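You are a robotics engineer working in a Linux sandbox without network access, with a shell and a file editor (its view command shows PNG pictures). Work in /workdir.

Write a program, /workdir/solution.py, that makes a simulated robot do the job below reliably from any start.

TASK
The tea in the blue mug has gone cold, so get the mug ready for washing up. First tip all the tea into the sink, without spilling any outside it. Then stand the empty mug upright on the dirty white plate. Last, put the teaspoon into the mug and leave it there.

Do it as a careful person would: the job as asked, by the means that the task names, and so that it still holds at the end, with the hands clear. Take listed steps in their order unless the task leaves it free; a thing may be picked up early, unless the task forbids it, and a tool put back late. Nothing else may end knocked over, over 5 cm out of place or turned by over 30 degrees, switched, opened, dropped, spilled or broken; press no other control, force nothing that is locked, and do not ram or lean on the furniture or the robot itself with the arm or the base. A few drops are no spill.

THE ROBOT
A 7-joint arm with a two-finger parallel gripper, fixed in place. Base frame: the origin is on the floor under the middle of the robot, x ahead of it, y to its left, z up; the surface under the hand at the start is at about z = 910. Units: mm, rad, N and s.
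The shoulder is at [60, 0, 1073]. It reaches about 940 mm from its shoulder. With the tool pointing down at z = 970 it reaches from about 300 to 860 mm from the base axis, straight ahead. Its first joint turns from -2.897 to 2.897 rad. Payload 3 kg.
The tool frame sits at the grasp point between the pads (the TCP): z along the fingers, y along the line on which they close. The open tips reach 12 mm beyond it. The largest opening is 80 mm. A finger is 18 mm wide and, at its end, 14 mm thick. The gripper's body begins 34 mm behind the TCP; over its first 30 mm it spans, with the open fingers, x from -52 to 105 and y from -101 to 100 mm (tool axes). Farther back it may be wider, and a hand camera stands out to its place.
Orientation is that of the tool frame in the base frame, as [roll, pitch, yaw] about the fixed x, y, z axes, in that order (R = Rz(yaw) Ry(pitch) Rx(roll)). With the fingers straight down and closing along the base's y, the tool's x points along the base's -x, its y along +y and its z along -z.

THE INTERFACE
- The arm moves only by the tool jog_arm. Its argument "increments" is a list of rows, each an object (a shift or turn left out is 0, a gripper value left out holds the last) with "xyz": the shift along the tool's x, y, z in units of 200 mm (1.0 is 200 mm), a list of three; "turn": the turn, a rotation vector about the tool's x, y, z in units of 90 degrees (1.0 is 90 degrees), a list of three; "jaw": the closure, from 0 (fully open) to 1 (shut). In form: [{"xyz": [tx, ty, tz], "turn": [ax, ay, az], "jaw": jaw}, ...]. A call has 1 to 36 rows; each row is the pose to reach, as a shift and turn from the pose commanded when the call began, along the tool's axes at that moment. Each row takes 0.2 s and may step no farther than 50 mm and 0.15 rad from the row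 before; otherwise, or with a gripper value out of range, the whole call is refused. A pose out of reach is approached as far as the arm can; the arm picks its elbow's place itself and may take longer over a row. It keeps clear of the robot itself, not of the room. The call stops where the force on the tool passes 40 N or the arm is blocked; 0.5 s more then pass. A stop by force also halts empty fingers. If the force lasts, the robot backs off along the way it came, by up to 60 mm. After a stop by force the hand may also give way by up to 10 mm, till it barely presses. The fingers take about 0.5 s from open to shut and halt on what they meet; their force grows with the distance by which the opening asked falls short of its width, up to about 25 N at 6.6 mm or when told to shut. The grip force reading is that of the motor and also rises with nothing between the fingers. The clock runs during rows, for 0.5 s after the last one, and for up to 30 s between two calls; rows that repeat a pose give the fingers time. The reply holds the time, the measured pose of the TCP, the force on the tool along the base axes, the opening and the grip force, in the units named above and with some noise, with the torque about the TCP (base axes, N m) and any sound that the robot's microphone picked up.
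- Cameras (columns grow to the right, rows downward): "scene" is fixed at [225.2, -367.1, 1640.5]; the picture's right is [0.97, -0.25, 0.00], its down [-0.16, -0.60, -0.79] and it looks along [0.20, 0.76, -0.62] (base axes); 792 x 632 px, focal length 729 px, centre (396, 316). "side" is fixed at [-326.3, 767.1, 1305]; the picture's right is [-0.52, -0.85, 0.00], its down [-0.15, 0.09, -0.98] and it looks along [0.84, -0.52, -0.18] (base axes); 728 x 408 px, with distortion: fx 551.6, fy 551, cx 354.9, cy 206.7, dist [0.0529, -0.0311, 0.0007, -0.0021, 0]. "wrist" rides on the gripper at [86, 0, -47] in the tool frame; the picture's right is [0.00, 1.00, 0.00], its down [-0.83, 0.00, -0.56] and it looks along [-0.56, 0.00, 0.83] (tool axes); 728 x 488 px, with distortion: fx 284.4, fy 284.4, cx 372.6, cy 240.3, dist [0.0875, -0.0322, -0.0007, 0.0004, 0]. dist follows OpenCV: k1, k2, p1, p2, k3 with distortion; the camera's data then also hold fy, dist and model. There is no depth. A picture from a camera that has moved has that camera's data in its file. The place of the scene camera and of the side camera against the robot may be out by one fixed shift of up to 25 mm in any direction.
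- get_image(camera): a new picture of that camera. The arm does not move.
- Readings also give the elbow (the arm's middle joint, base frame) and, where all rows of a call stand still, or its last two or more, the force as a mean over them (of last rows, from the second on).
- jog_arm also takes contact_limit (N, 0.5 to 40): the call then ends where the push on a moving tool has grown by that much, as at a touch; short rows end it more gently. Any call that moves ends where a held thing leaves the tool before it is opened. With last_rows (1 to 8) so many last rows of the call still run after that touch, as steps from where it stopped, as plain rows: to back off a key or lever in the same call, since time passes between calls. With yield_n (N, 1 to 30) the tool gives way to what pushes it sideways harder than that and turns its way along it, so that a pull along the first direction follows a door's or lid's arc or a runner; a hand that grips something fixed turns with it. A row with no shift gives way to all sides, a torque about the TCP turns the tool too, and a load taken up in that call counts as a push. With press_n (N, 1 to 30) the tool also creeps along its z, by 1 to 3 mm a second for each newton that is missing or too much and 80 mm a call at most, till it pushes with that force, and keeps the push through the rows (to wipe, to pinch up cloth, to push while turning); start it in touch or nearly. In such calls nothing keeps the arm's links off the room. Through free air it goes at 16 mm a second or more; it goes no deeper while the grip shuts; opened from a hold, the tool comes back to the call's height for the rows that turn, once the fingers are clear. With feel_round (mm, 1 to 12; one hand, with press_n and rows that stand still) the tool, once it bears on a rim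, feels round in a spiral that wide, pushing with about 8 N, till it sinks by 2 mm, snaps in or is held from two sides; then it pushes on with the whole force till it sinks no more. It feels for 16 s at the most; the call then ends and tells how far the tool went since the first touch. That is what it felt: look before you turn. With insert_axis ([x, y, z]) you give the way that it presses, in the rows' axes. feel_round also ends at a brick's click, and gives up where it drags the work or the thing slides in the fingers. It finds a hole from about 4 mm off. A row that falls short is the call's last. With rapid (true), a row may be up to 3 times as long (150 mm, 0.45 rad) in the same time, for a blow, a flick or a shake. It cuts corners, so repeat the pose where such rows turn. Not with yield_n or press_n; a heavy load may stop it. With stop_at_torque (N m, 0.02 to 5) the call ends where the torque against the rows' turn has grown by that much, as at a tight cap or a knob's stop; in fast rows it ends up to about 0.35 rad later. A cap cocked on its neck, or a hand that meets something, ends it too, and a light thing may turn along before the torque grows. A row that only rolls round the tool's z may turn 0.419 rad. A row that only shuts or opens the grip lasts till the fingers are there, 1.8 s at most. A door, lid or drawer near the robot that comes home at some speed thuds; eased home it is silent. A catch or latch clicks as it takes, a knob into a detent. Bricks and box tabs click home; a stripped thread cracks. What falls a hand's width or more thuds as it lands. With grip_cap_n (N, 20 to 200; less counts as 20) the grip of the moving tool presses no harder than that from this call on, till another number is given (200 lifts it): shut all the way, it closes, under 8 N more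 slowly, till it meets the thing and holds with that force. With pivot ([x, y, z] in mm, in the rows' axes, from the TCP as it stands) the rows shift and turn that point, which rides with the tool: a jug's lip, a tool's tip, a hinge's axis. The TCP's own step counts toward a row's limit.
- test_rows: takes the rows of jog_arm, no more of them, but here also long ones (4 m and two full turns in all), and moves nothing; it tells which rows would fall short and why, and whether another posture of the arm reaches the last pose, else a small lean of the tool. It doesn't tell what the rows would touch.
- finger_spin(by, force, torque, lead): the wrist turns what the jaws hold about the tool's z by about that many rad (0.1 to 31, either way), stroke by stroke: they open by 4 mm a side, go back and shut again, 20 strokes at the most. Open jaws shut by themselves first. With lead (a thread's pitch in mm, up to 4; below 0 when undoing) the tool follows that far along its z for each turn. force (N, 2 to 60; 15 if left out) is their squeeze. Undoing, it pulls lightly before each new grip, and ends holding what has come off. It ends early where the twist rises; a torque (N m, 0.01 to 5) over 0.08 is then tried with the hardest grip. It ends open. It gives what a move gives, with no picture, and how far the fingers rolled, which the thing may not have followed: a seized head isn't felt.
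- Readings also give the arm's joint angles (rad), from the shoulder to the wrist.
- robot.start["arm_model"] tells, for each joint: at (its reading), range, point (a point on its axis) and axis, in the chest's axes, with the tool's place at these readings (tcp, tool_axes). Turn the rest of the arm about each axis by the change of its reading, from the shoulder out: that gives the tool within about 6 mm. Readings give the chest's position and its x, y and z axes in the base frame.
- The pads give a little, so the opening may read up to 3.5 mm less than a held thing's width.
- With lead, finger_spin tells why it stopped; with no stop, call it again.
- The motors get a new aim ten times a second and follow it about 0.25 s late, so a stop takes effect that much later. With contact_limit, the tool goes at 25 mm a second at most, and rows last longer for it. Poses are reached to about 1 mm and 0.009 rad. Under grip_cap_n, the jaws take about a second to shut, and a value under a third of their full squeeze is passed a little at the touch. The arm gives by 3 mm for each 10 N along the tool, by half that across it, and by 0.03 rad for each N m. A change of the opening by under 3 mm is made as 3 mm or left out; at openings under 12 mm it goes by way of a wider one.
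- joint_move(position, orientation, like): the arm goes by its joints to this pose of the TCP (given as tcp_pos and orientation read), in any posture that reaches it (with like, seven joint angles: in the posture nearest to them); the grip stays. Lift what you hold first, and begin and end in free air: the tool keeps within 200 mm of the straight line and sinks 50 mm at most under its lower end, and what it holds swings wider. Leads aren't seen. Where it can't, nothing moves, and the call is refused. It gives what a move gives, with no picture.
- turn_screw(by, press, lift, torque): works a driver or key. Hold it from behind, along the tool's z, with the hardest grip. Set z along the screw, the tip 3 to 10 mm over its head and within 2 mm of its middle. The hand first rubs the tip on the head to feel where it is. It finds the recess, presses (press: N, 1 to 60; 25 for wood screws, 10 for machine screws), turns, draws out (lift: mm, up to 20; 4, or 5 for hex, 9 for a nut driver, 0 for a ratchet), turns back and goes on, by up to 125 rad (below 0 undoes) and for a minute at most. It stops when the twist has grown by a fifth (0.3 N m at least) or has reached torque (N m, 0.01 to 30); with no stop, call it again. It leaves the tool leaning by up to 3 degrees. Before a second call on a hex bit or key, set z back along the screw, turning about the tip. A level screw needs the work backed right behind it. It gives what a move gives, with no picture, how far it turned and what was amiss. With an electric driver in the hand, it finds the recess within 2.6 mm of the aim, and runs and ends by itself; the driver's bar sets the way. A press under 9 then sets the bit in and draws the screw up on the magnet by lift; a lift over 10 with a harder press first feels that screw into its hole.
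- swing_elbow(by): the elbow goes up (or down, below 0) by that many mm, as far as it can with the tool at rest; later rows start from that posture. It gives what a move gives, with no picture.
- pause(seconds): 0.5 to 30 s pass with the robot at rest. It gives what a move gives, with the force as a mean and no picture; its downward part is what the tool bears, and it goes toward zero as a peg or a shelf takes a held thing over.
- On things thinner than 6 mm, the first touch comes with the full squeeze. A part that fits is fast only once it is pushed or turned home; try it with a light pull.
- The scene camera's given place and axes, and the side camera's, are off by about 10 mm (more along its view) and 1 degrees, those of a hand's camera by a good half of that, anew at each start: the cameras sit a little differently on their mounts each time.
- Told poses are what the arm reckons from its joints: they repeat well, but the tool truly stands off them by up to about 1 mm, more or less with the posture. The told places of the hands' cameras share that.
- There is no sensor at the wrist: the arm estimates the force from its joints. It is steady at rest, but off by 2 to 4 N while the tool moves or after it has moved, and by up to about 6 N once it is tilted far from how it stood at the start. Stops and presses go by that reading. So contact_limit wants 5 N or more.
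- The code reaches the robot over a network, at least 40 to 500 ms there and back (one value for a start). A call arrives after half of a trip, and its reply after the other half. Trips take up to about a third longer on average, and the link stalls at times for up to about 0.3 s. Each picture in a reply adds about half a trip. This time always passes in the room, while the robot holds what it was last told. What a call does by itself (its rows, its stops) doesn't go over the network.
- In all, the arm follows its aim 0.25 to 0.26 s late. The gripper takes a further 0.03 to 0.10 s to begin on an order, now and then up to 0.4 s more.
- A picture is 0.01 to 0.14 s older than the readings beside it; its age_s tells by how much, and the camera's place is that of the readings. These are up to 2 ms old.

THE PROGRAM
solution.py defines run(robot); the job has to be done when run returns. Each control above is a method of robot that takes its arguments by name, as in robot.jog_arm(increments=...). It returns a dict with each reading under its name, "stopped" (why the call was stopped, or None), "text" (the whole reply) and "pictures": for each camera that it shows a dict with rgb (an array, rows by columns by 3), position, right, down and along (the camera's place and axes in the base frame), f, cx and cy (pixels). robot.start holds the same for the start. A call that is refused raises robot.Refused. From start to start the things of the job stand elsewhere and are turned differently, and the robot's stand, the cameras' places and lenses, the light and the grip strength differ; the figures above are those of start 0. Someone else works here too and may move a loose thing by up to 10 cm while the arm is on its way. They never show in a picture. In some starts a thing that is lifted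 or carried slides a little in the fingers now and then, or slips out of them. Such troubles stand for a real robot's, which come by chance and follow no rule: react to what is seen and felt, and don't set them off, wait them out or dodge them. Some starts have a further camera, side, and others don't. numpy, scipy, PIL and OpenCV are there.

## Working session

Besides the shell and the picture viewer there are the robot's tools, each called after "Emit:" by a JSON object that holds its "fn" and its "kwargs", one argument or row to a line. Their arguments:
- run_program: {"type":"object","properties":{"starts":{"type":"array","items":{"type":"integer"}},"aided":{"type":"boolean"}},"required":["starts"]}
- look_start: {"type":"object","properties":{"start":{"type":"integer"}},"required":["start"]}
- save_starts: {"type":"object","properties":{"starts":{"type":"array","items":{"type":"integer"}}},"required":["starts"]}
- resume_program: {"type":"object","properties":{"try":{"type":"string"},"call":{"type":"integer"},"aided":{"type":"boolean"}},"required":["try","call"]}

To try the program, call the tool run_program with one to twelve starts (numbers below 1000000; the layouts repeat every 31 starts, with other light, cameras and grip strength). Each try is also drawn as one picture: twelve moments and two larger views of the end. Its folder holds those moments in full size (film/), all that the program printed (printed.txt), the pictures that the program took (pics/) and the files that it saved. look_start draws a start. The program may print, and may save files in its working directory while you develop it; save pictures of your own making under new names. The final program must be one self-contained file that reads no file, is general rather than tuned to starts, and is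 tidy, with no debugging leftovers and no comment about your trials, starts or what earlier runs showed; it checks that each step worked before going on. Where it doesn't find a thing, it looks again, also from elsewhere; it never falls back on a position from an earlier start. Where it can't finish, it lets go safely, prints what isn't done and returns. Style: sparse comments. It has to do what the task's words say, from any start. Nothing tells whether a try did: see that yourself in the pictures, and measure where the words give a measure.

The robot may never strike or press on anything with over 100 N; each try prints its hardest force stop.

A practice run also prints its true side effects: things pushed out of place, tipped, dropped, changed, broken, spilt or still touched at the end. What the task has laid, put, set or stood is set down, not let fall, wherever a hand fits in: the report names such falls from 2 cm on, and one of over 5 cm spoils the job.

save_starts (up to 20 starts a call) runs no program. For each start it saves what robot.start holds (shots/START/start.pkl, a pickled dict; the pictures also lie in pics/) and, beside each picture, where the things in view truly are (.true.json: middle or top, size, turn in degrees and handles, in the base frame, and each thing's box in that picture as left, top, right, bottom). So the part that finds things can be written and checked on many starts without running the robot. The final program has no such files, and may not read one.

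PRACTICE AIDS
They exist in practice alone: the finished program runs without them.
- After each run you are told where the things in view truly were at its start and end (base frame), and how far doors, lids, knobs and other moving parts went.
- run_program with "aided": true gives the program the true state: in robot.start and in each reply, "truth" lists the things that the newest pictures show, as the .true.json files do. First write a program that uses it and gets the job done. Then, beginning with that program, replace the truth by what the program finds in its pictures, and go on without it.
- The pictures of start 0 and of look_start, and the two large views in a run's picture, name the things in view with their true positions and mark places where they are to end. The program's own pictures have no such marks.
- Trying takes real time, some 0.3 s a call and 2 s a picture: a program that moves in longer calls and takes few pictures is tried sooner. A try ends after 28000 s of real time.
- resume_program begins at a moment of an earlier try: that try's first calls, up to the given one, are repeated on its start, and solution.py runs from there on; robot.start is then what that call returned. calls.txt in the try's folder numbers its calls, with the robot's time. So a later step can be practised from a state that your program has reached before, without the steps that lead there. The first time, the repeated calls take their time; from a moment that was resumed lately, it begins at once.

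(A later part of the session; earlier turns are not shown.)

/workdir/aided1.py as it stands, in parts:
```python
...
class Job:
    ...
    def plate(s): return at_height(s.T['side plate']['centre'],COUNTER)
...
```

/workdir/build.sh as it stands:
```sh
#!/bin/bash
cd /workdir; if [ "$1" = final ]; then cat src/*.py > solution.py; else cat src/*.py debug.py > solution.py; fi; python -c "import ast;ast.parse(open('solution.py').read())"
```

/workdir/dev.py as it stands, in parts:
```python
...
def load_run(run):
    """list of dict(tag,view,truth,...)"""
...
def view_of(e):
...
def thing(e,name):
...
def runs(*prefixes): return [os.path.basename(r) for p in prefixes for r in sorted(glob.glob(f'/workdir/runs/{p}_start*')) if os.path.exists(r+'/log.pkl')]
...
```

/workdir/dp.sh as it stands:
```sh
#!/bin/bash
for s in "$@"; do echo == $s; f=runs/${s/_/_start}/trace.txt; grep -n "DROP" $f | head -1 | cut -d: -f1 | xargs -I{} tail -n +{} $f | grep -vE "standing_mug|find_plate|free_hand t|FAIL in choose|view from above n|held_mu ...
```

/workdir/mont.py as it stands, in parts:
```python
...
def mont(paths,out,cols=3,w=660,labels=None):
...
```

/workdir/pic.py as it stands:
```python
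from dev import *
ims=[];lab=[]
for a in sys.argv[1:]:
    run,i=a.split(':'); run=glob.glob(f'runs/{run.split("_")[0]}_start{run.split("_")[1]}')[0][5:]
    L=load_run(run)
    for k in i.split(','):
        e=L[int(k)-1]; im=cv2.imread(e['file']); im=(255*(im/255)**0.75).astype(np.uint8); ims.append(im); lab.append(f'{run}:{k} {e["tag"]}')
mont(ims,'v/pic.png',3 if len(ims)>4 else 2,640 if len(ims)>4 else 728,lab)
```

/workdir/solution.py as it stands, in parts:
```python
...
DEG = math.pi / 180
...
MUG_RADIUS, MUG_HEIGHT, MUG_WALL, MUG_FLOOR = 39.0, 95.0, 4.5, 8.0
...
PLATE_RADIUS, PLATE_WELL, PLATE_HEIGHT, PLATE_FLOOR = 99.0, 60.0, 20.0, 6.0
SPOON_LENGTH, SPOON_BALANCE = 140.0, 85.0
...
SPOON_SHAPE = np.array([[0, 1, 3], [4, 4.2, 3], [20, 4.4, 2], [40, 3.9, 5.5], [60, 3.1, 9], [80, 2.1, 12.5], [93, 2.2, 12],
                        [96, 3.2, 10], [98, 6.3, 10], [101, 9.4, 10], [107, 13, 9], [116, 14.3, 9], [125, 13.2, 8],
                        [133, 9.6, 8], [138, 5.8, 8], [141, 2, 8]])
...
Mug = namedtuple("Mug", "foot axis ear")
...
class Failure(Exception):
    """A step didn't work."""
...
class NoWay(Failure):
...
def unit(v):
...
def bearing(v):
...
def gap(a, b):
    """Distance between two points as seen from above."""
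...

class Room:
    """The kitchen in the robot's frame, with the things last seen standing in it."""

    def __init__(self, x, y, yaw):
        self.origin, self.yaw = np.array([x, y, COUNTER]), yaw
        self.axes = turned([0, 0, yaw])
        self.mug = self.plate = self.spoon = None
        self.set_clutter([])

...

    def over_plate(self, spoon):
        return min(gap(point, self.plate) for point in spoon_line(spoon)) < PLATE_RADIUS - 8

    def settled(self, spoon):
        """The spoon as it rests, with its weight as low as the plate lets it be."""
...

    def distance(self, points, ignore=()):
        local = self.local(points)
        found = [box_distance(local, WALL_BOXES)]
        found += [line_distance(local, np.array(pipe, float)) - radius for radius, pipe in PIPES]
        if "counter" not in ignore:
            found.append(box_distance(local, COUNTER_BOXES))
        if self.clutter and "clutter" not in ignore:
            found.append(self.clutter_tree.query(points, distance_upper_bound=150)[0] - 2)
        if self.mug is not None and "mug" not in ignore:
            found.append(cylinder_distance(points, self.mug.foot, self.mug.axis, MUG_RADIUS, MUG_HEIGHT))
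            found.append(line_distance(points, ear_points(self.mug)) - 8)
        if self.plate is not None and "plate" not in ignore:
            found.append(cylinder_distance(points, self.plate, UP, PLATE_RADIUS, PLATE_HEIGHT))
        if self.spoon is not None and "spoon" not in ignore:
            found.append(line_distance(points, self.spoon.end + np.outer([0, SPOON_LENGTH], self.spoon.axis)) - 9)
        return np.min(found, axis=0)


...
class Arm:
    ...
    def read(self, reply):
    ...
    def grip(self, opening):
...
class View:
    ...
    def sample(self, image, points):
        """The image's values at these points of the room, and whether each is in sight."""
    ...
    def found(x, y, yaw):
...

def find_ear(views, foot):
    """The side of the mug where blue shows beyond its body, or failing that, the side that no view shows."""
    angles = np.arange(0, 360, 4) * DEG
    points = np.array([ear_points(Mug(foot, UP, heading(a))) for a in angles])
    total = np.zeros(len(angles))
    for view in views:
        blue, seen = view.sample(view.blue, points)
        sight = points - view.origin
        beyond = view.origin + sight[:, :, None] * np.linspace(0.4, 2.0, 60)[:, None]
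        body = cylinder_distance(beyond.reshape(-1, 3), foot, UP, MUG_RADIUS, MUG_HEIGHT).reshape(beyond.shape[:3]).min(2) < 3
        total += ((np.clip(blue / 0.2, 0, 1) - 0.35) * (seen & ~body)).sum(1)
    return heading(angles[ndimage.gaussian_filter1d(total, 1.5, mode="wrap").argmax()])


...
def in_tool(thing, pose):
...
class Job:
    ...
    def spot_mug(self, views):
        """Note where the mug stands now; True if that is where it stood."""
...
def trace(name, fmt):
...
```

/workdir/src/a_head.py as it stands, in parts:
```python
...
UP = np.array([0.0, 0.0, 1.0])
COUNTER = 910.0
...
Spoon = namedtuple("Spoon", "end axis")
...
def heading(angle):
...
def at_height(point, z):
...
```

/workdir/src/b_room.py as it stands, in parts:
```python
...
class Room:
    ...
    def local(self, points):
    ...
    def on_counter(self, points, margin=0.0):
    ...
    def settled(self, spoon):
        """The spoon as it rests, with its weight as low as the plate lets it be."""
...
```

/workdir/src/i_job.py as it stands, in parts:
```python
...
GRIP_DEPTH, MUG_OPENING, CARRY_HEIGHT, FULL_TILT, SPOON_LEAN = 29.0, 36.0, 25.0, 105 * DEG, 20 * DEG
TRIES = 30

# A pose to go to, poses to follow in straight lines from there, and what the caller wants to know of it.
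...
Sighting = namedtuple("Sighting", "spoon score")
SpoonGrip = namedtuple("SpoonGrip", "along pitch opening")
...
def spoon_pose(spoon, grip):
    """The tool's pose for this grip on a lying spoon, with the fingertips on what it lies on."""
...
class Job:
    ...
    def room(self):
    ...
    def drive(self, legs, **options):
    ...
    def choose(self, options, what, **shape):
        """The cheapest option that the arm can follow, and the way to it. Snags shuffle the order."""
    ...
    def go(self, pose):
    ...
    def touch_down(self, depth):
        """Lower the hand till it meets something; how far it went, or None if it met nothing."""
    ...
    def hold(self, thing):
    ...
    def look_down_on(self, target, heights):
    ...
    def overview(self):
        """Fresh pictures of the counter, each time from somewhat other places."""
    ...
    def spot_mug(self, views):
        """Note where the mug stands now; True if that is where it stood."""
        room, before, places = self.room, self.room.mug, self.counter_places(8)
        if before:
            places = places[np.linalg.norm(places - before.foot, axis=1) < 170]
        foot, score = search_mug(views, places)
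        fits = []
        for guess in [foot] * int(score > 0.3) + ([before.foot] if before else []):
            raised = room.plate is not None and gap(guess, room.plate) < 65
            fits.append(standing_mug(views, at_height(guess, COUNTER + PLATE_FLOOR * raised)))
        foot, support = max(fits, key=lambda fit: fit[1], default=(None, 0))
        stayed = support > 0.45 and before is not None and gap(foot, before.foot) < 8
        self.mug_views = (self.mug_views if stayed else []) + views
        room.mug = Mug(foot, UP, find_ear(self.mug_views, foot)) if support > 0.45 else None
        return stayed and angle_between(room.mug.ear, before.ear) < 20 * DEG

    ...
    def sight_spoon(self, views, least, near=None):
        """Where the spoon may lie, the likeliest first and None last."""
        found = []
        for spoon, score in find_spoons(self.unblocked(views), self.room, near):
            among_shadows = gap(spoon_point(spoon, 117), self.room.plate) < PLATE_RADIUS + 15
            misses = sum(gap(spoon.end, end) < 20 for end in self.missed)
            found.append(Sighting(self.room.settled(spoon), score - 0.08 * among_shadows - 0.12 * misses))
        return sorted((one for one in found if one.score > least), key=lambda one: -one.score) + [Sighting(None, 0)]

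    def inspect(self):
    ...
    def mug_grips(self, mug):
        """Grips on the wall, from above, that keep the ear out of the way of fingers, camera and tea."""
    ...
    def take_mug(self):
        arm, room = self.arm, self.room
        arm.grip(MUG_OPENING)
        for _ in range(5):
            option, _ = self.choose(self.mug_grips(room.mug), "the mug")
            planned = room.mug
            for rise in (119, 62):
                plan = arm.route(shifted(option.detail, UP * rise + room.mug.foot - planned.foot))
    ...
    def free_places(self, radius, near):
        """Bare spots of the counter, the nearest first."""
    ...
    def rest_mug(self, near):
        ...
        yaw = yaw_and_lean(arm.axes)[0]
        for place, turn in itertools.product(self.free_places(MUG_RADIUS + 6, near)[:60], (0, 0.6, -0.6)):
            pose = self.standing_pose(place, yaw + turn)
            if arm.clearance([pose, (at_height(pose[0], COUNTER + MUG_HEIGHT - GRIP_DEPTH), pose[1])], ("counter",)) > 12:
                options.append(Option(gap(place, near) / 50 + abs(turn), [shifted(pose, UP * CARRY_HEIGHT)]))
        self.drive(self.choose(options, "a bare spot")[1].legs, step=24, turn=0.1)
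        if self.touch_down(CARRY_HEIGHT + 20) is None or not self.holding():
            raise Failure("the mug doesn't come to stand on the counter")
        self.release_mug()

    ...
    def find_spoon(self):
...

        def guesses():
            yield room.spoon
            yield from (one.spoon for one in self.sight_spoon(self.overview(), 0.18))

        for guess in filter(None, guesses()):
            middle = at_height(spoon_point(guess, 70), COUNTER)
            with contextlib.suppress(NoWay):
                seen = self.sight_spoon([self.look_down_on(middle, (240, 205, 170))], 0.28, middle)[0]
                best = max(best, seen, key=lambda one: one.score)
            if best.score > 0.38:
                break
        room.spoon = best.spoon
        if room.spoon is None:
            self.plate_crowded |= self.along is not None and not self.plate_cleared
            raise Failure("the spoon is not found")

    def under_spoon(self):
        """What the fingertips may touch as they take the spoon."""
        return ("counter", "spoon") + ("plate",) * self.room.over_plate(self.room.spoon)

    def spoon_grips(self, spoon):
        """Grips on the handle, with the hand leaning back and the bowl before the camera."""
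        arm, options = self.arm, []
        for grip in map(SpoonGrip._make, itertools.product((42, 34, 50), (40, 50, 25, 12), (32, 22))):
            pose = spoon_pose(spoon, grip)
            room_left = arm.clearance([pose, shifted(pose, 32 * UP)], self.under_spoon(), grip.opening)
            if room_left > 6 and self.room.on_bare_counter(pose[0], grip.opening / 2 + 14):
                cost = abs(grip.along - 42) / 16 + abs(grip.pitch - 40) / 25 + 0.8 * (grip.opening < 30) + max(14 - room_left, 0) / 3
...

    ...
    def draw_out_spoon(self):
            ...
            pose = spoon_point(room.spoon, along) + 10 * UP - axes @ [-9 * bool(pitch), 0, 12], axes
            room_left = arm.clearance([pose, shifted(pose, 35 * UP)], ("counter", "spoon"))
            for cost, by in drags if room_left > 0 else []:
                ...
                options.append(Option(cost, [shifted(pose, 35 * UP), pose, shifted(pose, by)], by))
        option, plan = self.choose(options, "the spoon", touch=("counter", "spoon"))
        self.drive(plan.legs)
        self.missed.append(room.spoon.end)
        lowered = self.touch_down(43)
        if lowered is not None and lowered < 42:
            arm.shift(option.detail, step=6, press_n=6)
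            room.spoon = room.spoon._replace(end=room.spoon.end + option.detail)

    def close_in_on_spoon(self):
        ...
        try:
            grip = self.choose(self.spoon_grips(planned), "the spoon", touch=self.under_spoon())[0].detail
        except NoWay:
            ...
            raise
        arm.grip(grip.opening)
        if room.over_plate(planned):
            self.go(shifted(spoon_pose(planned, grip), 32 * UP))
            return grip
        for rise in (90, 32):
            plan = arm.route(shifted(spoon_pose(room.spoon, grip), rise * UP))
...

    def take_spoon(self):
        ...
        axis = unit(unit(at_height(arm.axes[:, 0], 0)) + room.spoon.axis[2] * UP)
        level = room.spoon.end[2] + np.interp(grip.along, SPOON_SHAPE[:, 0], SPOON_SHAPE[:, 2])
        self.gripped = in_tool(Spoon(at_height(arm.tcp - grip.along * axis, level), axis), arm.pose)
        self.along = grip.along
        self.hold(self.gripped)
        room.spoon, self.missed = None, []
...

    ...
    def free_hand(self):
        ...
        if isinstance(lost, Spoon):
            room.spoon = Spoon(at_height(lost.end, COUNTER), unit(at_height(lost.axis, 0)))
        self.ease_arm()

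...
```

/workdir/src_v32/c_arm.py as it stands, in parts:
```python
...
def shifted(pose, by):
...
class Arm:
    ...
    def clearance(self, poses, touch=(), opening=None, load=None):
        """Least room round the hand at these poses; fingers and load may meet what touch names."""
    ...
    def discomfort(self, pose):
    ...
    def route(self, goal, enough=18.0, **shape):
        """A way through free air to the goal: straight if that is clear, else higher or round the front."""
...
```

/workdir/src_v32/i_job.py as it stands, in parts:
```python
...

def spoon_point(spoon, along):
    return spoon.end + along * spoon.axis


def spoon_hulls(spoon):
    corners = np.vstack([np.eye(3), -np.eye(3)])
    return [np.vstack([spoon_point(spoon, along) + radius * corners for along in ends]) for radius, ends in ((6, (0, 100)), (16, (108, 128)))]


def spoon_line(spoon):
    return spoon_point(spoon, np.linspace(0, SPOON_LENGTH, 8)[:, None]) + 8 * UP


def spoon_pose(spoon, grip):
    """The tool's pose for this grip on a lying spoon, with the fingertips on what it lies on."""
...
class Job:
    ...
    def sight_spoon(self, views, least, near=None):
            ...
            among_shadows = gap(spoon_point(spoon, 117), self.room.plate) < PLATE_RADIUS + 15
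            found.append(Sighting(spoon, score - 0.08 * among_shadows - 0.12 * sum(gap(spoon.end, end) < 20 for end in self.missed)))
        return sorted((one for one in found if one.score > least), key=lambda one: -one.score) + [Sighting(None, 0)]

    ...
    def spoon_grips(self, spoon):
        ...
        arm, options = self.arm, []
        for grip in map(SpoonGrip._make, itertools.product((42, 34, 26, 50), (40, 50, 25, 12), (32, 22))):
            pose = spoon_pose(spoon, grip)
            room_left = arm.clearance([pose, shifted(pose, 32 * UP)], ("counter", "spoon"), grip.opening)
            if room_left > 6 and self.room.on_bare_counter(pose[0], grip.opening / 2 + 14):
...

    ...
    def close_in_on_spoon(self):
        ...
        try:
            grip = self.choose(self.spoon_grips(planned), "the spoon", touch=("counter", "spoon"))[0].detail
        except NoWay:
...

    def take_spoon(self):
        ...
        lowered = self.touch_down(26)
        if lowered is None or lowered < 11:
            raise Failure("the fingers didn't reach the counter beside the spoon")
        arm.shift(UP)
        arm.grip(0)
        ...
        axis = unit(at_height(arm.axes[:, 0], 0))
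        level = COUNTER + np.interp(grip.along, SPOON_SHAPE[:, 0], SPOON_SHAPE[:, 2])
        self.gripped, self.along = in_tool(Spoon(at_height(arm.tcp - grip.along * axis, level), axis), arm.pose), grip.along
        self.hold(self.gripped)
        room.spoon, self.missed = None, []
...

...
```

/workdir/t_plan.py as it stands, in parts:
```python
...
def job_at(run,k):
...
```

```bash
cd /workdir && python pic.py 033_0:33,47,53 033_3:33,39,54 033_6:34,47,62 033_10:37,44 033_4:36 && ./dp.sh 033_4 033_9 033_1 033_2
```

```text
== 033_4
34 DROP 72.1983779719922 1.7808729551936806
34 inspect t 174.7
35 leaning_spoon 0.11
35 take_spoon t 179.5
35 find_spoon t 179.5
36 find_spoons [466.5 260.5 910. ] -84 0.54; [377.6 165.6 910. ] -105 0.18;
36 choose the spoon n=16 cost 0.3 legs 1 clear 28 strain 0.7 (along=42, pitch=40, opening=32)
36 touch_down 23.59999999999991 z 925.2
37 held_spoon [ 4.1 -3.6 4.4] 0.37 w7.8
37 put_in_spoon t 197.5
37 FAIL in put_in_spoon no clear way to the mug's opening tcp [ 388.6 -101.9 56.7] w 7.8
37 lay_spoon t 197.5
37 choose a bare spot n=214 cost 0.6 legs 1 clear 11 strain 0.4
37 touch_down 43.799999999999955 z 925.5
37 inspect t 214.1
38 leaning_spoon 0.04
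38 take_spoon t 216.4
38 find_spoon t 216.4
39 find_spoons [474.8 320. 910. ] -27 0.63; [521.7 199.9 910. ] 174 0.30;
39 choose the spoon n=18 cost 0.9 legs 1 clear 28 strain 0.1 (along=42, pitch=25, opening=32)
40 find_spoons [476.6 319. 910. ] -27 0.70; [425.8 228.3 910. ] 36 0.26;
41 find_spoons [531.7 331.8 910. ] -24 0.33; [428.7 231.2 910. ] 30 0.22;
41 find_spoon t 230.8
42 find_spoons [536.3 330.8 910. ] -27 0.75; [532.3 224.7 910. ] -45 0.33;
42 choose the spoon n=18 cost 0.7 legs 1 clear 28 strain 0.4 (along=42, pitch=25, opening=32)
43 find_spoons [533.8 331.1 910. ] -24 0.75; [536.9 218. 910. ] -48 0.30;
44 find_spoons [533.8 331.1 910. ] -24 0.68; [488.8 234.8 910. ] -6 0.34;
44 touch_down 18.0 z 924.8
45 held_spoon [ 0.9 0. -2.1] 0.46 w6.5
45 put_in_spoon t 254.0
45 choose the mug's opening n=22 cost 0.8 legs 2 clear 22 strain 0.6
46 held_spoon [ 0.9 0. -2.1] 0.45 w6.5
46 rim_match None
46 inspect t 268.7
47 leaning_spoon 1.00
== 033_9
36 DROP 65.78132972891285 0.7012760586166887
36 inspect t 201.0
37 leaning_spoon 0.40
37 take_spoon t 205.5
37 find_spoon t 205.5
38 find_spoons [491.4 201.5 910. ] -90 0.33; [436.2 203.1 910. ] 96 0.26;
38 overview t 207.8
41 find_spoons [449.4 291.9 910. ] -111 0.34; [597.2 645.1 910. ] -150 0.24;
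42 find_spoons [444.6 286.5 910. ] -108 0.68; [485.4 214.3 910. ] 126 0.31;
42 choose the spoon n=16 cost 0.1 legs 1 clear 28 strain 0.0 (along=42, pitch=40, opening=32)
42 touch_down 22.700000000000045 z 925.3
43 held_spoon [2.5 1.8 3.3] 0.44 w6.9
43 put_in_spoon t 251.4
43 FAIL in put_in_spoon no clear way to the mug's opening tcp [466. -90.6 56.1] w 6.9
43 lay_spoon t 251.4
43 choose a bare spot n=356 cost 0.7 legs 1 clear 10 strain 0.0
43 touch_down 45.39999999999998 z 925.2
43 inspect t 276.4
44 leaning_spoon 0.13
44 take_spoon t 279.2
44 find_spoon t 279.2
45 find_spoons [443.9 342.8 910. ] -30 0.71; [375.9 283.5 910. ] 171 0.26;
45 choose the spoon n=18 cost 0.7 legs 1 clear 27 strain 0.0 (along=42, pitch=25, opening=32)
46 find_spoons [443.2 341.4 910. ] -30 0.80; [409.1 279.2 910. ] 165 0.45;
47 find_spoons [441.7 342.8 910. ] -30 0.69; [382.2 275. 910. ] 15 0.20;
47 touch_down 17.59999999999991 z 925.2
48 held_spoon [ 2.7 -7.1 2.7] 0.31 w6.1
48 put_in_spoon t 310.2
48 choose the mug's opening n=22 cost 0.7 legs 2 clear 24 strain 0.0
49 held_spoon [ 1.2 -5.3 6. ] 0.39 w6.1
49 rim_match None
49 inspect t 326.5
50 leaning_spoon 0.97
== 033_1
33 DROP 58.2187393722191 5.646897638114311
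33 inspect t 194.0
34 leaning_spoon 0.14
34 take_spoon t 198.6
34 find_spoon t 198.6
35 find_spoons [577.1 235.6 910. ] 168 0.62; [482.3 248.1 910. ] -3 0.28;
35 choose the spoon n=6 cost 1.3 legs 1 clear 18 strain 0.0 (along=34, pitch=25, opening=32)
35 touch_down None z 926.5
36 held_spoon [10.5 -2. 0.9] 0.35 w8.2
36 put_in_spoon t 220.2
36 choose the mug's opening n=21 cost 1.3 legs 1 clear -2 strain 0.0
37 held_spoon [ 4.8 2. 16.4] 0.49 w8.2
37 choose the mug's opening n=24 cost 0.6 legs 1 clear 20 strain 0.0
38 held_spoon [ 5.1 2. 11.8] 0.52 w8.2
38 rim_match None
38 inspect t 244.9
39 leaning_spoon 1.00
== 033_2
31 DROP 56.976071752389856 3.824843754651811
31 inspect t 165.1
32 leaning_spoon 0.09
32 take_spoon t 169.0
32 find_spoon t 169.0
33 find_spoons [443.2 175.1 910. ] -69 0.25; [576.3 104.7 910. ] 12 0.16;
33 overview t 170.9
36 find_spoons [447.9 178.9 910. ] -72 0.41; [625.2 634.6 910. ] 9 0.21;
37 find_spoons [448.1 178.8 910. ] -72 0.67; [496.3 96.8 910. ] 132 0.20;
37 choose the spoon n=12 cost 0.9 legs 1 clear 21 strain 0.0 (along=34, pitch=40, opening=32)
37 touch_down 21.5 z 936.4
38 held_spoon [ 6.7 -0. 1.7] 0.42 w7.4
38 put_in_spoon t 209.1
38 choose the mug's opening n=24 cost 0.5 legs 2 clear 6 strain 0.0
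39 held_spoon [5.3 1.9 0.2] 0.52 w7.4
39 rim_match 0.7862747731897042
39 inspect t 225.8
40 leaning_spoon 1.00
```

View /workdir/v/pic.png

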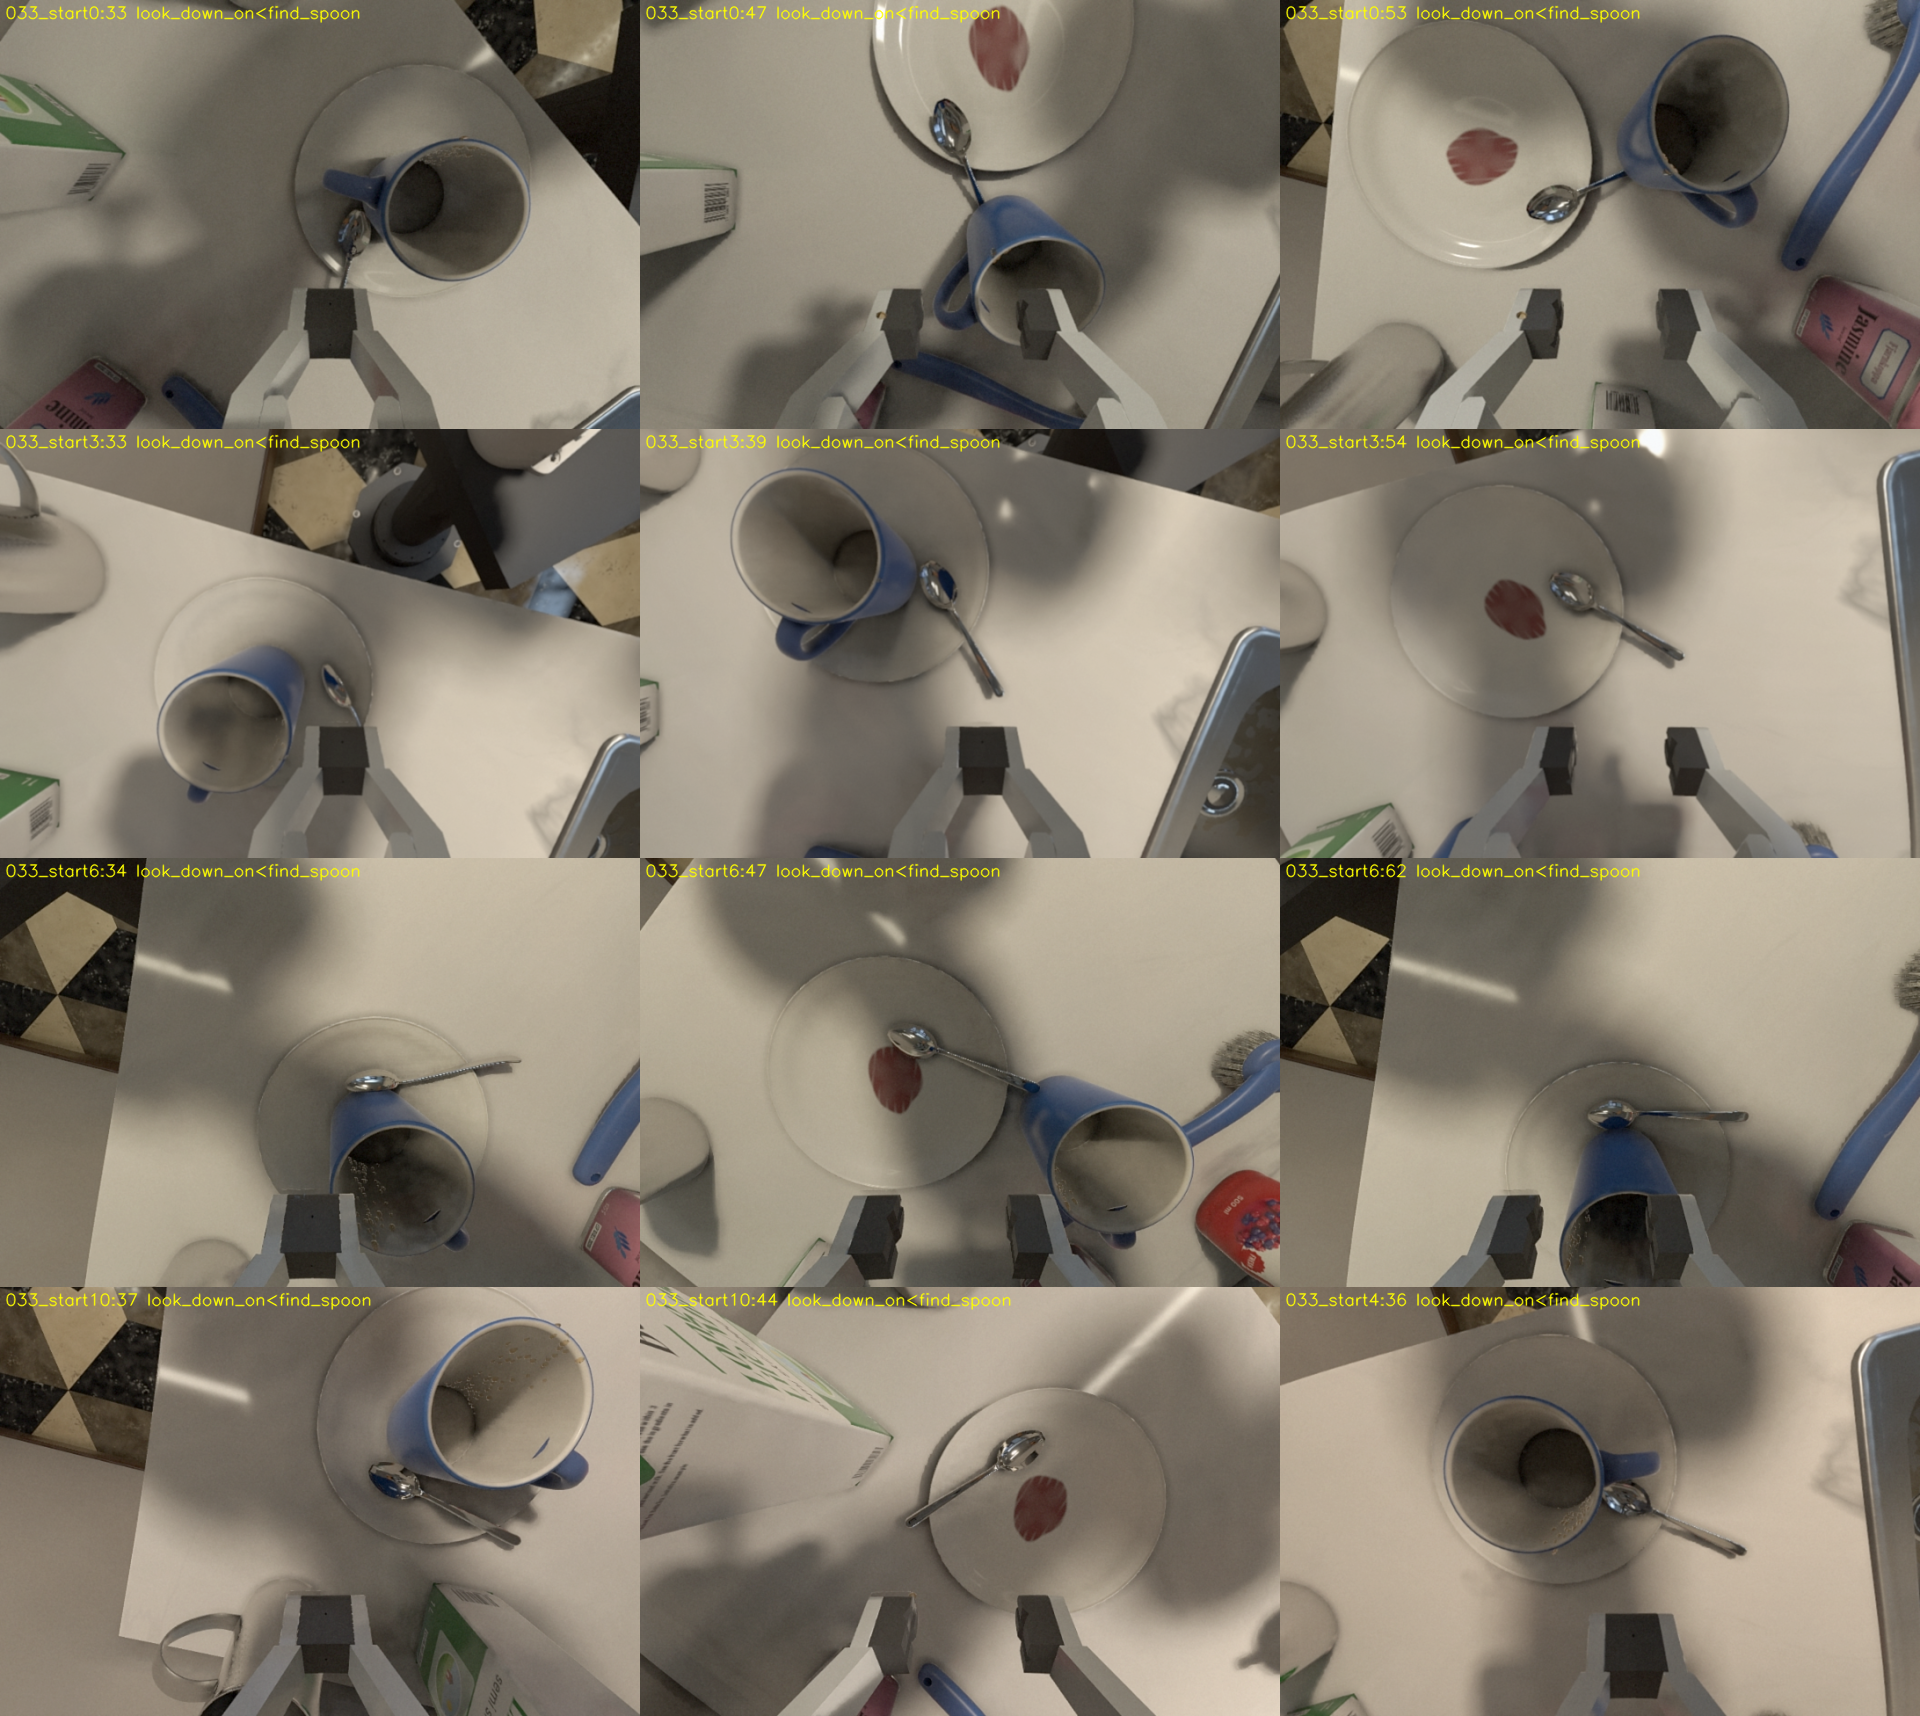

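```bash
cd /workdir && cat t_plan.py | head -40 && cat > t_onplate.py <<'E'
from t_plan import *
rng=np.random.default_rng(0); tot=np.zeros(4); 
for run in runs('032','031'):
    L=load_run(run); k=len(L)
    job=job_at(run,k); room=job.room; arm=job.arm; mug=room.mug; row=np.zeros(4)
    for _ in range(12):
        a=rng.uniform(0,6.28); r=rng.uniform(56,80); d=a+rng.uniform(-1.4,1.4)
        bowl=room.plate+r*heading(a); s=room.settled(Spoon(at_height(bowl+116*heading(d),COUNTER),-heading(d)))
        if not room.on_counter(s.end): continue
        room.spoon=s; room.mug=mug; a1=bool(job.spoon_grips(s))
        def anyp(pitches,alongs):
            return any(arm.clearance([p,shifted(p,32*UP)],job.under_spoon(),22)>6 for p in (spoon_pose(s,SpoonGrip(al,pi,22)) for al in alongs for pi in pitches))
        a3=a1 or anyp((-20,0,12,25,40,60),(14,24,34,50))
        room.mug=None; a2=bool(job.spoon_grips(s)); room.mug=mug
        row+=[1,a1,a3,a2]
    print(run,row); tot+=row
print(tot)
E
python t_onplate.py 2>&1 | tail -30
```

```text
from dev import *
exec(open('/workdir/src/i_job.py').read())
def job_at(run,k):
    L=load_run(run); e=L[k-1]
    model=pickle.load(open(f'runs/{run}/model.pkl','rb'))
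    class R: pass
    r=R(); r.start=dict(model,tcp_pos=e['tool'][0],orientation=Rotation.from_matrix(e['tool'][1]).as_euler('xyz'),width=e['width']); r.start['joint angles']=e['joints']
    j=Job(r); o,yaw,mug,plate,spoon=e['room']
    room=j.arm.room=Room(o[0],o[1],yaw); room.mug=mug and Mug(*mug); room.plate=plate; room.spoon=spoon and Spoon(*spoon); room.set_clutter(pickle.load(open(f'runs/{run}/clutter.pkl','rb')))
    j.mount=e['mount']; j.along=e['along']
    kind=lambda t: t and (Mug if len(t)==3 else Spoon)(*t)
    j.gripped=kind(e['gripped']); j.hold(kind(e['held']))
    return j,view_of(e).remount(e['mount'])
Traceback (most recent call last):
  File "/workdir/t_onplate.py", line 5, in <module>
    job=job_at(run,k); room=job.room; arm=job.arm; mug=room.mug; row=np.zeros(4)
                            ^^^^^^^^
AttributeError: 'tuple' object has no attribute 'room'
```

```bash
cd /workdir && sed -i 's/job=job_at(run,k);/job=job_at(run,k)[0];/' t_onplate.py && python t_onplate.py 2>&1 | tail -30; python - <<'E'
from t_plan import *
job,v=job_at('033_start3',55); job.hold(None); job.arm.width=36
room=job.room; print(room.mug, room.local(room.mug.foot)); print([ (room.local(c.mean(0)).round(), c[:,2].max().round()) for c in room.clutter])
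o=job.mug_grips(room.mug); print(len(o))
for x in o: print(x.cost, job.arm.clearance(x.poses), job.arm.discomfort(x.poses[0]), job.arm.route(x.poses[0]) is not None)
E
```

```text
032_start122 [12.  5.  5.  6.]
032_start123 [10.  9.  9.  9.]
032_start124 [8. 5. 5. 6.]
032_start125 [11. 10. 11. 10.]
032_start126 [10.  2.  2.  2.]
032_start127 [6. 4. 4. 4.]
032_start128 [6. 6. 6. 6.]
032_start129 [11.  7.  7.  9.]
032_start130 [12.  8.  8.  8.]
032_start131 [6. 4. 4. 5.]
032_start132 [12.  8.  8.  8.]
032_start133 [6. 5. 6. 6.]
031_start102 [7. 6. 7. 6.]
031_start109 [9. 9. 9. 9.]
031_start112 [8. 5. 5. 6.]
031_start113 [12.  6.  6.  6.]
031_start114 [10. 10. 10. 10.]
031_start115 [10.  8.  8.  8.]
031_start116 [10.  7.  7.  7.]
031_start117 [10. 10. 10. 10.]
031_start118 [12. 12. 12. 12.]
031_start119 [10.  3.  3.  4.]
031_start120 [12.  9.  9. 10.]
031_start121 [7. 7. 7. 7.]
[227. 165. 168. 174.]
Mug(foot=array([745.1, 213.5, 910. ]), axis=array([0., 0., 1.]), ear=array([1., 0., 0.])) [692.8  42.6   0. ]
[(array([432., 116.,  16.]), np.float64(949.0)), (array([ 793., -244.,   53.]), np.float64(1022.0)), (array([458., 212.,  89.]), np.float64(1139.0)), (array([815., -11.,  94.]), np.float64(1117.0)), (array([624., 181.,  58.]), np.float64(1029.0))]
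0
```

```bash
cd /workdir && python - <<'E'
from dev import *
for run,ks in (('033_start3',(33,37,38,39,54)),('033_start6',(34,47,62,66,67)),('033_start0',(33,47)),('033_start10',(37,44)),('033_start4',(36,)),('033_start9',(42,)),('033_start1',(35,)),('033_start2',(37,))):
    L=load_run(run)
    for k in ks:
        t=thing(L[k-1],'teaspoon'); print(run,k,t and (t['centre'],t['size'],t['yaw']), view_of(L[k-1]).origin)
E
python pic.py 033_3:37,38 033_6:66,67
```

```text
033_start3 33 ([450.0, 208.0, 934.0], [140.0, 29.0, 14.0], -92.0) [ 407.6   92.2 1149. ]
033_start3 37 ([450.0, 208.0, 934.0], [140.0, 29.0, 14.0], -92.0) [ 439.3  190.6 1149.4]
033_start3 38 ([462.0, 213.0, 929.0], [140.0, 29.0, 14.0], -90.0) [ 496.6  107.3 1170.7]
033_start3 39 ([462.0, 213.0, 929.0], [140.0, 29.0, 14.0], -90.0) [ 440.8  195.7 1149.4]
033_start3 54 ([462.0, 213.0, 929.0], [140.0, 29.0, 14.0], -90.0) [ 452.1  202.5 1149.8]
033_start6 34 ([293.0, -595.0, 932.0], [140.0, 29.0, 14.0], 157.0) [ 231.2 -526.1 1148.7]
033_start6 47 ([287.0, -600.0, 925.0], [140.0, 29.0, 14.0], 160.0) [ 287.6 -582.6 1149.4]
033_start6 62 ([288.0, -594.0, 925.0], [140.0, 29.0, 14.0], 152.0) [ 273.8 -508.5 1150.3]
033_start6 66 ([288.0, -594.0, 925.0], [140.0, 29.0, 14.0], 152.0) [ 486.  -657.8 1148.6]
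033_start6 67 ([288.0, -594.0, 925.0], [140.0, 29.0, 14.0], 152.0) [ 213.5 -633.3 1171.2]
033_start0 33 ([620.0, 225.0, 928.0], [140.0, 29.0, 14.0], -103.0) [ 633.8  118.  1148.7]
033_start0 47 ([636.0, 222.0, 925.0], [140.0, 29.0, 14.0], -98.0) [ 631.8  209.3 1149.2]
033_start10 37 ([673.0, 147.0, 930.0], [140.0, 29.0, 14.0], -147.0) [ 588.4   83.2 1149.6]
033_start10 44 ([673.0, 147.0, 930.0], [140.0, 29.0, 14.0], -147.0) [ 681.2  129.  1148.5]
033_start4 36 ([464.0, 255.0, 927.0], [140.0, 29.0, 14.0], -86.0) [ 444.   186.4 1149.6]
033_start9 42 ([442.0, 284.0, 927.0], [140.0, 29.0, 14.0], -110.0) [ 439.   275.3 1149.5]
033_start1 35 ([571.0, 237.0, 928.0], [140.0, 29.0, 14.0], 168.0) [ 483.4  242.6 1149.6]
033_start2 37 ([446.0, 179.0, 929.0], [140.0, 29.0, 14.0], -69.0) [ 428.6  178.3 1149.8]
```

View /workdir/v/pic.png

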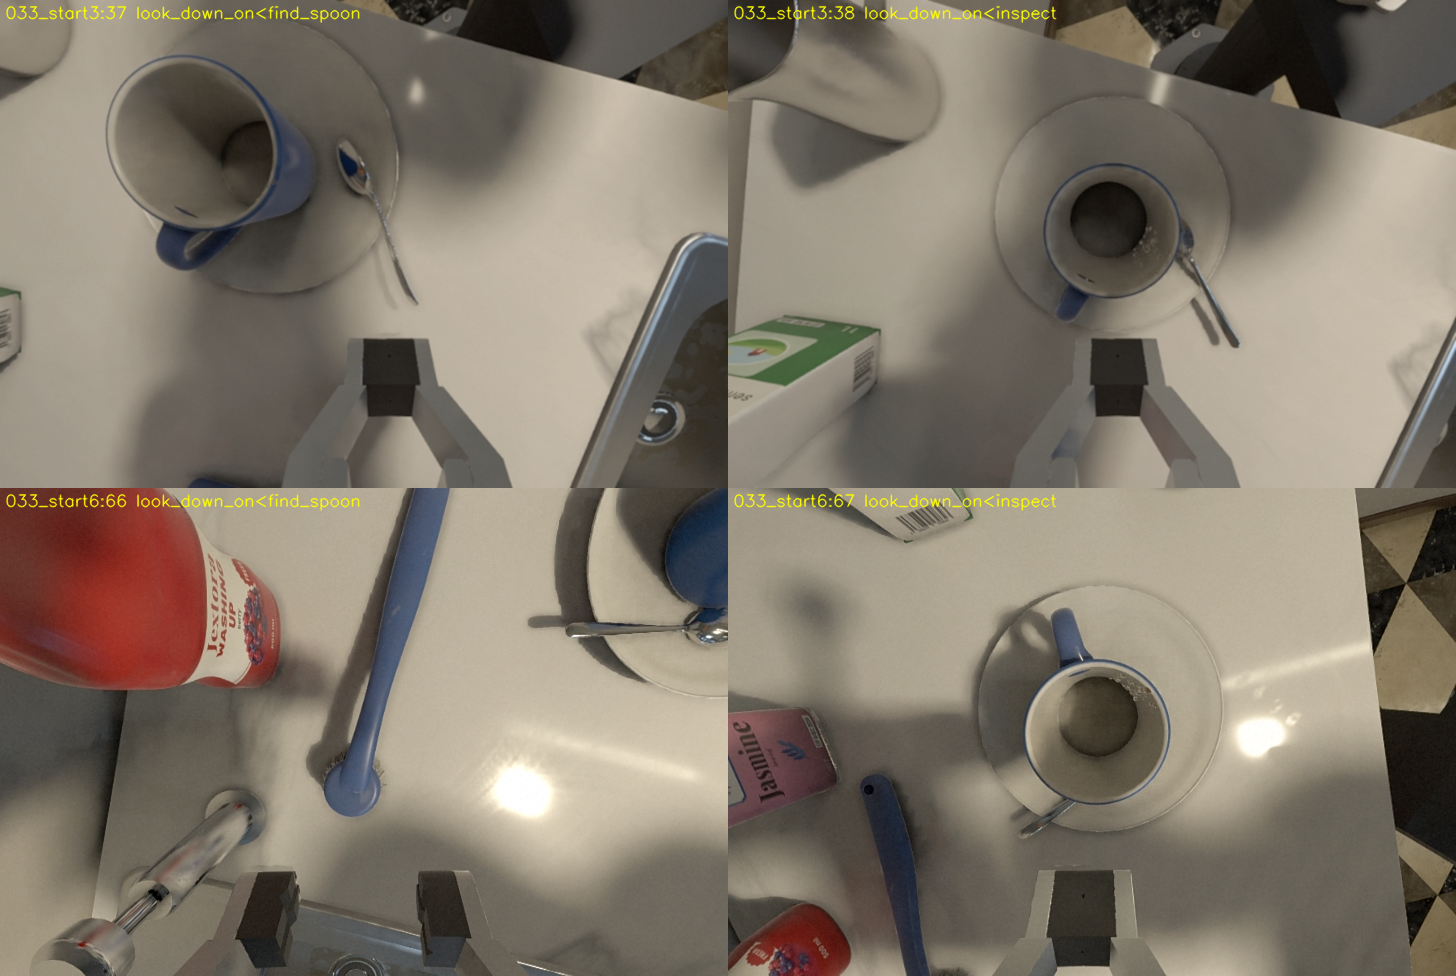

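```bash
cd /workdir && rm -rf src && cp -r src_v32 src && cat > ed.py <<'E'
def sub(f,a,b):
    s=open(f).read(); assert s.count(a)==1,(f,a,s.count(a)); open(f,'w').write(s.replace(a,b))
H,R,A,V,S,M,F,C,D,J=['src/'+n+'.py' for n in 'a_head b_room c_arm d_view e_sink f_mug g_flat g_more_clutter h_held i_job'.split()]
E
python - <<'E'
from ed import *
sub(J,'''def spoon_point(spoon, along):
    return spoon.end + along * spoon.axis


''','')
sub(J,'''def spoon_line(spoon):
    return spoon_point(spoon, np.linspace(0, SPOON_LENGTH, 8)[:, None]) + 8 * UP


''','')
sub(R,'''class Room:''','''def spoon_point(spoon, along):
    return spoon.end + along * spoon.axis


def spoon_line(spoon):
    return spoon_point(spoon, np.linspace(0, SPOON_LENGTH, 8)[:, None]) + 8 * UP


class Room:''')
sub(R,'''    def distance(self, points, ignore=()):''','''    def over_plate(self, spoon):
        return min(gap(point, self.plate) for point in spoon_line(spoon)) < PLATE_RADIUS - 8

    def distance(self, points, ignore=()):''')
sub(J,'''            found.append(Sighting(spoon, score - 0.08 * among_shadows - 0.12 * sum(gap(spoon.end, end) < 20 for end in self.missed)))
''','''            misses = sum(gap(spoon.end, end) < 20 for end in self.missed)
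            spoon = spoon._replace(end=spoon.end + UP * ON_PLATE * self.room.over_plate(spoon))
            found.append(Sighting(spoon, score - 0.08 * among_shadows - 0.12 * misses))
''')
sub(J,'''TRIES = 30
''','''# How much higher a spoon lies that has fallen onto the plate.
ON_PLATE = 16.0
TRIES = 30
''')
sub(J,'''        def guesses():
            yield room.spoon
            yield from (one.spoon for one in self.sight_spoon(self.overview(), 0.18))

        for guess in filter(None, guesses()):
            middle = at_height(spoon_point(guess, 70), COUNTER)
            with contextlib.suppress(NoWay):
                seen = self.sight_spoon([self.look_down_on(middle, (240, 205, 170))], 0.28, middle)[0]
                best = max(best, seen, key=lambda one: one.score)
            if best.score > 0.38:
                break
        room.spoon = best.spoon
        if room.spoon is None:
            raise Failure("the spoon is not found")
''','''        def guesses():
            yield room.spoon
            yield from (one.spoon for one in self.sight_spoon(self.overview(), 0.18))

        for guess in filter(None, guesses()):
            with contextlib.suppress(NoWay):
                best = max(best, self.look_at_spoon(guess), key=lambda one: one.score)
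            if best.score > 0.38:
                break
        room.spoon = best.spoon if best.score > 0.28 else None
        if room.spoon is None:
            raise Failure("the spoon is not found")

    def look_at_spoon(self, guess):
        """Look down on the guess, and once more if the spoon seems to lie off to a side."""
        for _ in range(2):
            middle = at_height(spoon_point(guess, 70), COUNTER)
            seen = self.sight_spoon([self.look_down_on(middle, (240, 205, 170))], 0.15, middle)[0]
            if seen.spoon is None or gap(spoon_point(seen.spoon, 70), middle) < 40:
                return seen
            guess = seen.spoon
        return Sighting(None, 0)

    def under_spoon(self):
        """What the fingertips may touch as they go down to the spoon."""
        return ("counter", "spoon") + ("plate",) * self.room.over_plate(self.room.spoon)
''')
sub(J,'''itertools.product((42, 34, 26, 50), (40, 50, 25, 12), (32, 22))''','''itertools.product((42, 34, 50), (40, 50, 25, 12), (32, 22))''')
sub(J,'''            room_left = arm.clearance([pose, shifted(pose, 32 * UP)], ("counter", "spoon"), grip.opening)''','''            room_left = arm.clearance([pose, shifted(pose, 32 * UP)], self.under_spoon(), grip.opening)''')
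sub(J,'''"the spoon", touch=("counter", "spoon"))[0].detail''','''"the spoon", touch=self.under_spoon())[0].detail''')
sub(J,'''            room_left = arm.clearance([pose, shifted(pose, 35 * UP)], ("counter", "spoon"))''','''            room_left = arm.clearance([pose, shifted(pose, 35 * UP)], self.under_spoon())''')
sub(J,'''self.choose(options, "the spoon", touch=("counter", "spoon"))''','''self.choose(options, "the spoon", touch=self.under_spoon())''')
sub(J,'''        lowered = self.touch_down(43)
        if lowered is not None and lowered < 42:
''','''        depth = 42 + room.spoon.end[2] - COUNTER
        if (self.touch_down(depth + 1) or depth) < depth:
''')
sub(J,'''        arm.grip(grip.opening)
        for rise''','''        arm.grip(grip.opening)
        if room.over_plate(planned):
            self.go(shifted(spoon_pose(planned, grip), 32 * UP))
            return grip
        for rise''')
sub(J,'''        if lowered is None or lowered < 11:
            raise Failure("the fingers didn't reach the counter beside the spoon")
''','''        if not room.over_plate(room.spoon) and (lowered is None or lowered < 11):
            raise Failure("the fingers didn't reach the counter beside the spoon")
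''')
sub(J,'''        level = COUNTER + np.interp(grip.along, SPOON_SHAPE[:, 0], SPOON_SHAPE[:, 2])
        self.gripped, self.along = in_tool(Spoon(at_height(arm.tcp - grip.along * axis, level), axis), arm.pose), grip.along
''','''        level = room.spoon.end[2] + np.interp(grip.along, SPOON_SHAPE[:, 0], SPOON_SHAPE[:, 2])
        self.gripped = in_tool(Spoon(at_height(arm.tcp - grip.along * axis, level), axis), arm.pose)
        self.along = grip.along
''')
sub(J,'''            room.spoon = Spoon(at_height(lost.end, COUNTER), unit(at_height(lost.axis, 0)))
''','''            axis = unit(at_height(lost.axis, 0))
            room.spoon = Spoon(at_height(spoon_point(lost, SPOON_LENGTH), COUNTER) - SPOON_LENGTH * axis, axis)
''')
# ear prior, re-look, wider choice of resting places
sub(M,'''def find_ear(views, foot):
    """The side of the mug where blue shows beyond its body, or failing that, the side that no view shows."""''','''def find_ear(views, foot, known=None):
    """The side of the mug where blue shows beyond its body, or else a hidden side, at best the known one."""''')
sub(M,'''    total = np.zeros(len(angles))
''','''    total = np.zeros(len(angles)) if known is None else 0.5 * np.exp(8 * (np.cos(angles - bearing(known)) - 1))
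''')
sub(J,'''        room.mug = Mug(foot, UP, find_ear(self.mug_views, foot)) if support > 0.45 else None
''','''        room.mug = Mug(foot, UP, find_ear(self.mug_views, foot, before.ear if stayed else None)) if support > 0.45 else None
''')
sub(J,'''            option, _ = self.choose(self.mug_grips(room.mug), "the mug")
''','''            grips = self.mug_grips(room.mug)
            if not grips:
                room.mug = None
                raise NoWay("the mug")
            option, _ = self.choose(grips, "the mug")
''')
sub(J,'''        for place, turn in itertools.product(self.free_places(MUG_RADIUS + 6, near)[:60], (0, 0.6, -0.6)):
''','''        for place, turn in itertools.product(self.free_places(MUG_RADIUS + 6, near), (0, 0.6, -0.6)):
''')
sub(J,'''[shifted(pose, UP * CARRY_HEIGHT)]))
        self.drive(self.choose(options, "a bare spot")''','''[shifted(pose, UP * CARRY_HEIGHT)]))
            if len(options) == 60:
                break
        self.drive(self.choose(options, "a bare spot")''')
E
./build.sh && cat ex_drop.py >> solution.py; grep -n "def rest_mug" -A16 src/i_job.py
```

```text
487:    def rest_mug(self, near):
488-        """Stand the held mug on a bare spot where it can be gripped anew."""
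489-        arm, options = self.arm, []
490-        self.withdraw(UP * max(COUNTER + CARRY_HEIGHT - in_room(self.held, arm.pose).foot[2], 12))
491-        yaw = yaw_and_lean(arm.axes)[0]
492-        for place, turn in itertools.product(self.free_places(MUG_RADIUS + 6, near), (0, 0.6, -0.6)):
493-            pose = self.standing_pose(place, yaw + turn)
494-            if arm.clearance([pose, (at_height(pose[0], COUNTER + MUG_HEIGHT - GRIP_DEPTH), pose[1])], ("counter",)) > 12:
495-                options.append(Option(gap(place, near) / 50 + abs(turn), [shifted(pose, UP * CARRY_HEIGHT)]))
496-            if len(options) == 60:
497-                break
498-        self.drive(self.choose(options, "a bare spot")[1].legs, step=24, turn=0.1)
499-        if self.touch_down(CARRY_HEIGHT + 20) is None or not self.holding():
500-            raise Failure("the mug doesn't come to stand on the counter")
501-        self.release_mug()
502-
503-    # ---- the spoon
```

```bash
cd /workdir && python - <<'E'
from ed import *
sub(J,"if len(options) == 60:","if len(options) == 150:")
sub(J,'''            spoon = spoon._replace(end=spoon.end + UP * ON_PLATE * self.room.over_plate(spoon))
''','''            if self.room.over_plate(spoon) and not misses:
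                spoon = spoon._replace(end=spoon.end + UP * ON_PLATE)
''')
E
./build.sh && cat ex_drop.py >> solution.py; sed -i 's/^TRIES = 30/TRIES = 10/' solution.py; python - <<'E'
from t_plan import *
import re
for run in ('033_start6','033_start10'):
    ks=[int(l.split()[0]) for l in open(f'runs/{run}/trace.txt') if 'still tea' in l]; print(run,ks)
    for k in ks:
        job,v=job_at(run,k); ring = np.array([heading(a) for a in np.arange(0, 360, 10) * DEG]); job.spot_mug([v]); mug=job.room.mug
        floor = mug.foot + UP * MUG_FLOOR + np.vstack([8 * ring, 18 * ring]); wall = mug.foot + UP * (MUG_HEIGHT - 12) + (MUG_RADIUS - MUG_WALL) * ring
        print([np.percentile(v.sample(v.red, p)[0], 75) for p in (floor, wall)])
        os.system(f'cp {load_run(run)[k-1]["file"]} v/tea_{run}.png')
mont([cv2.imread(f) for f in sorted(glob.glob('v/tea_033*'))],'v/pic.png',2,728,['a','b'])
E
```

```text
033_start6 [116]
[np.float32(0.1095879), np.float32(0.019261377)]
033_start10 [84]
[np.float32(0.110741824), np.float32(0.026368909)]
```

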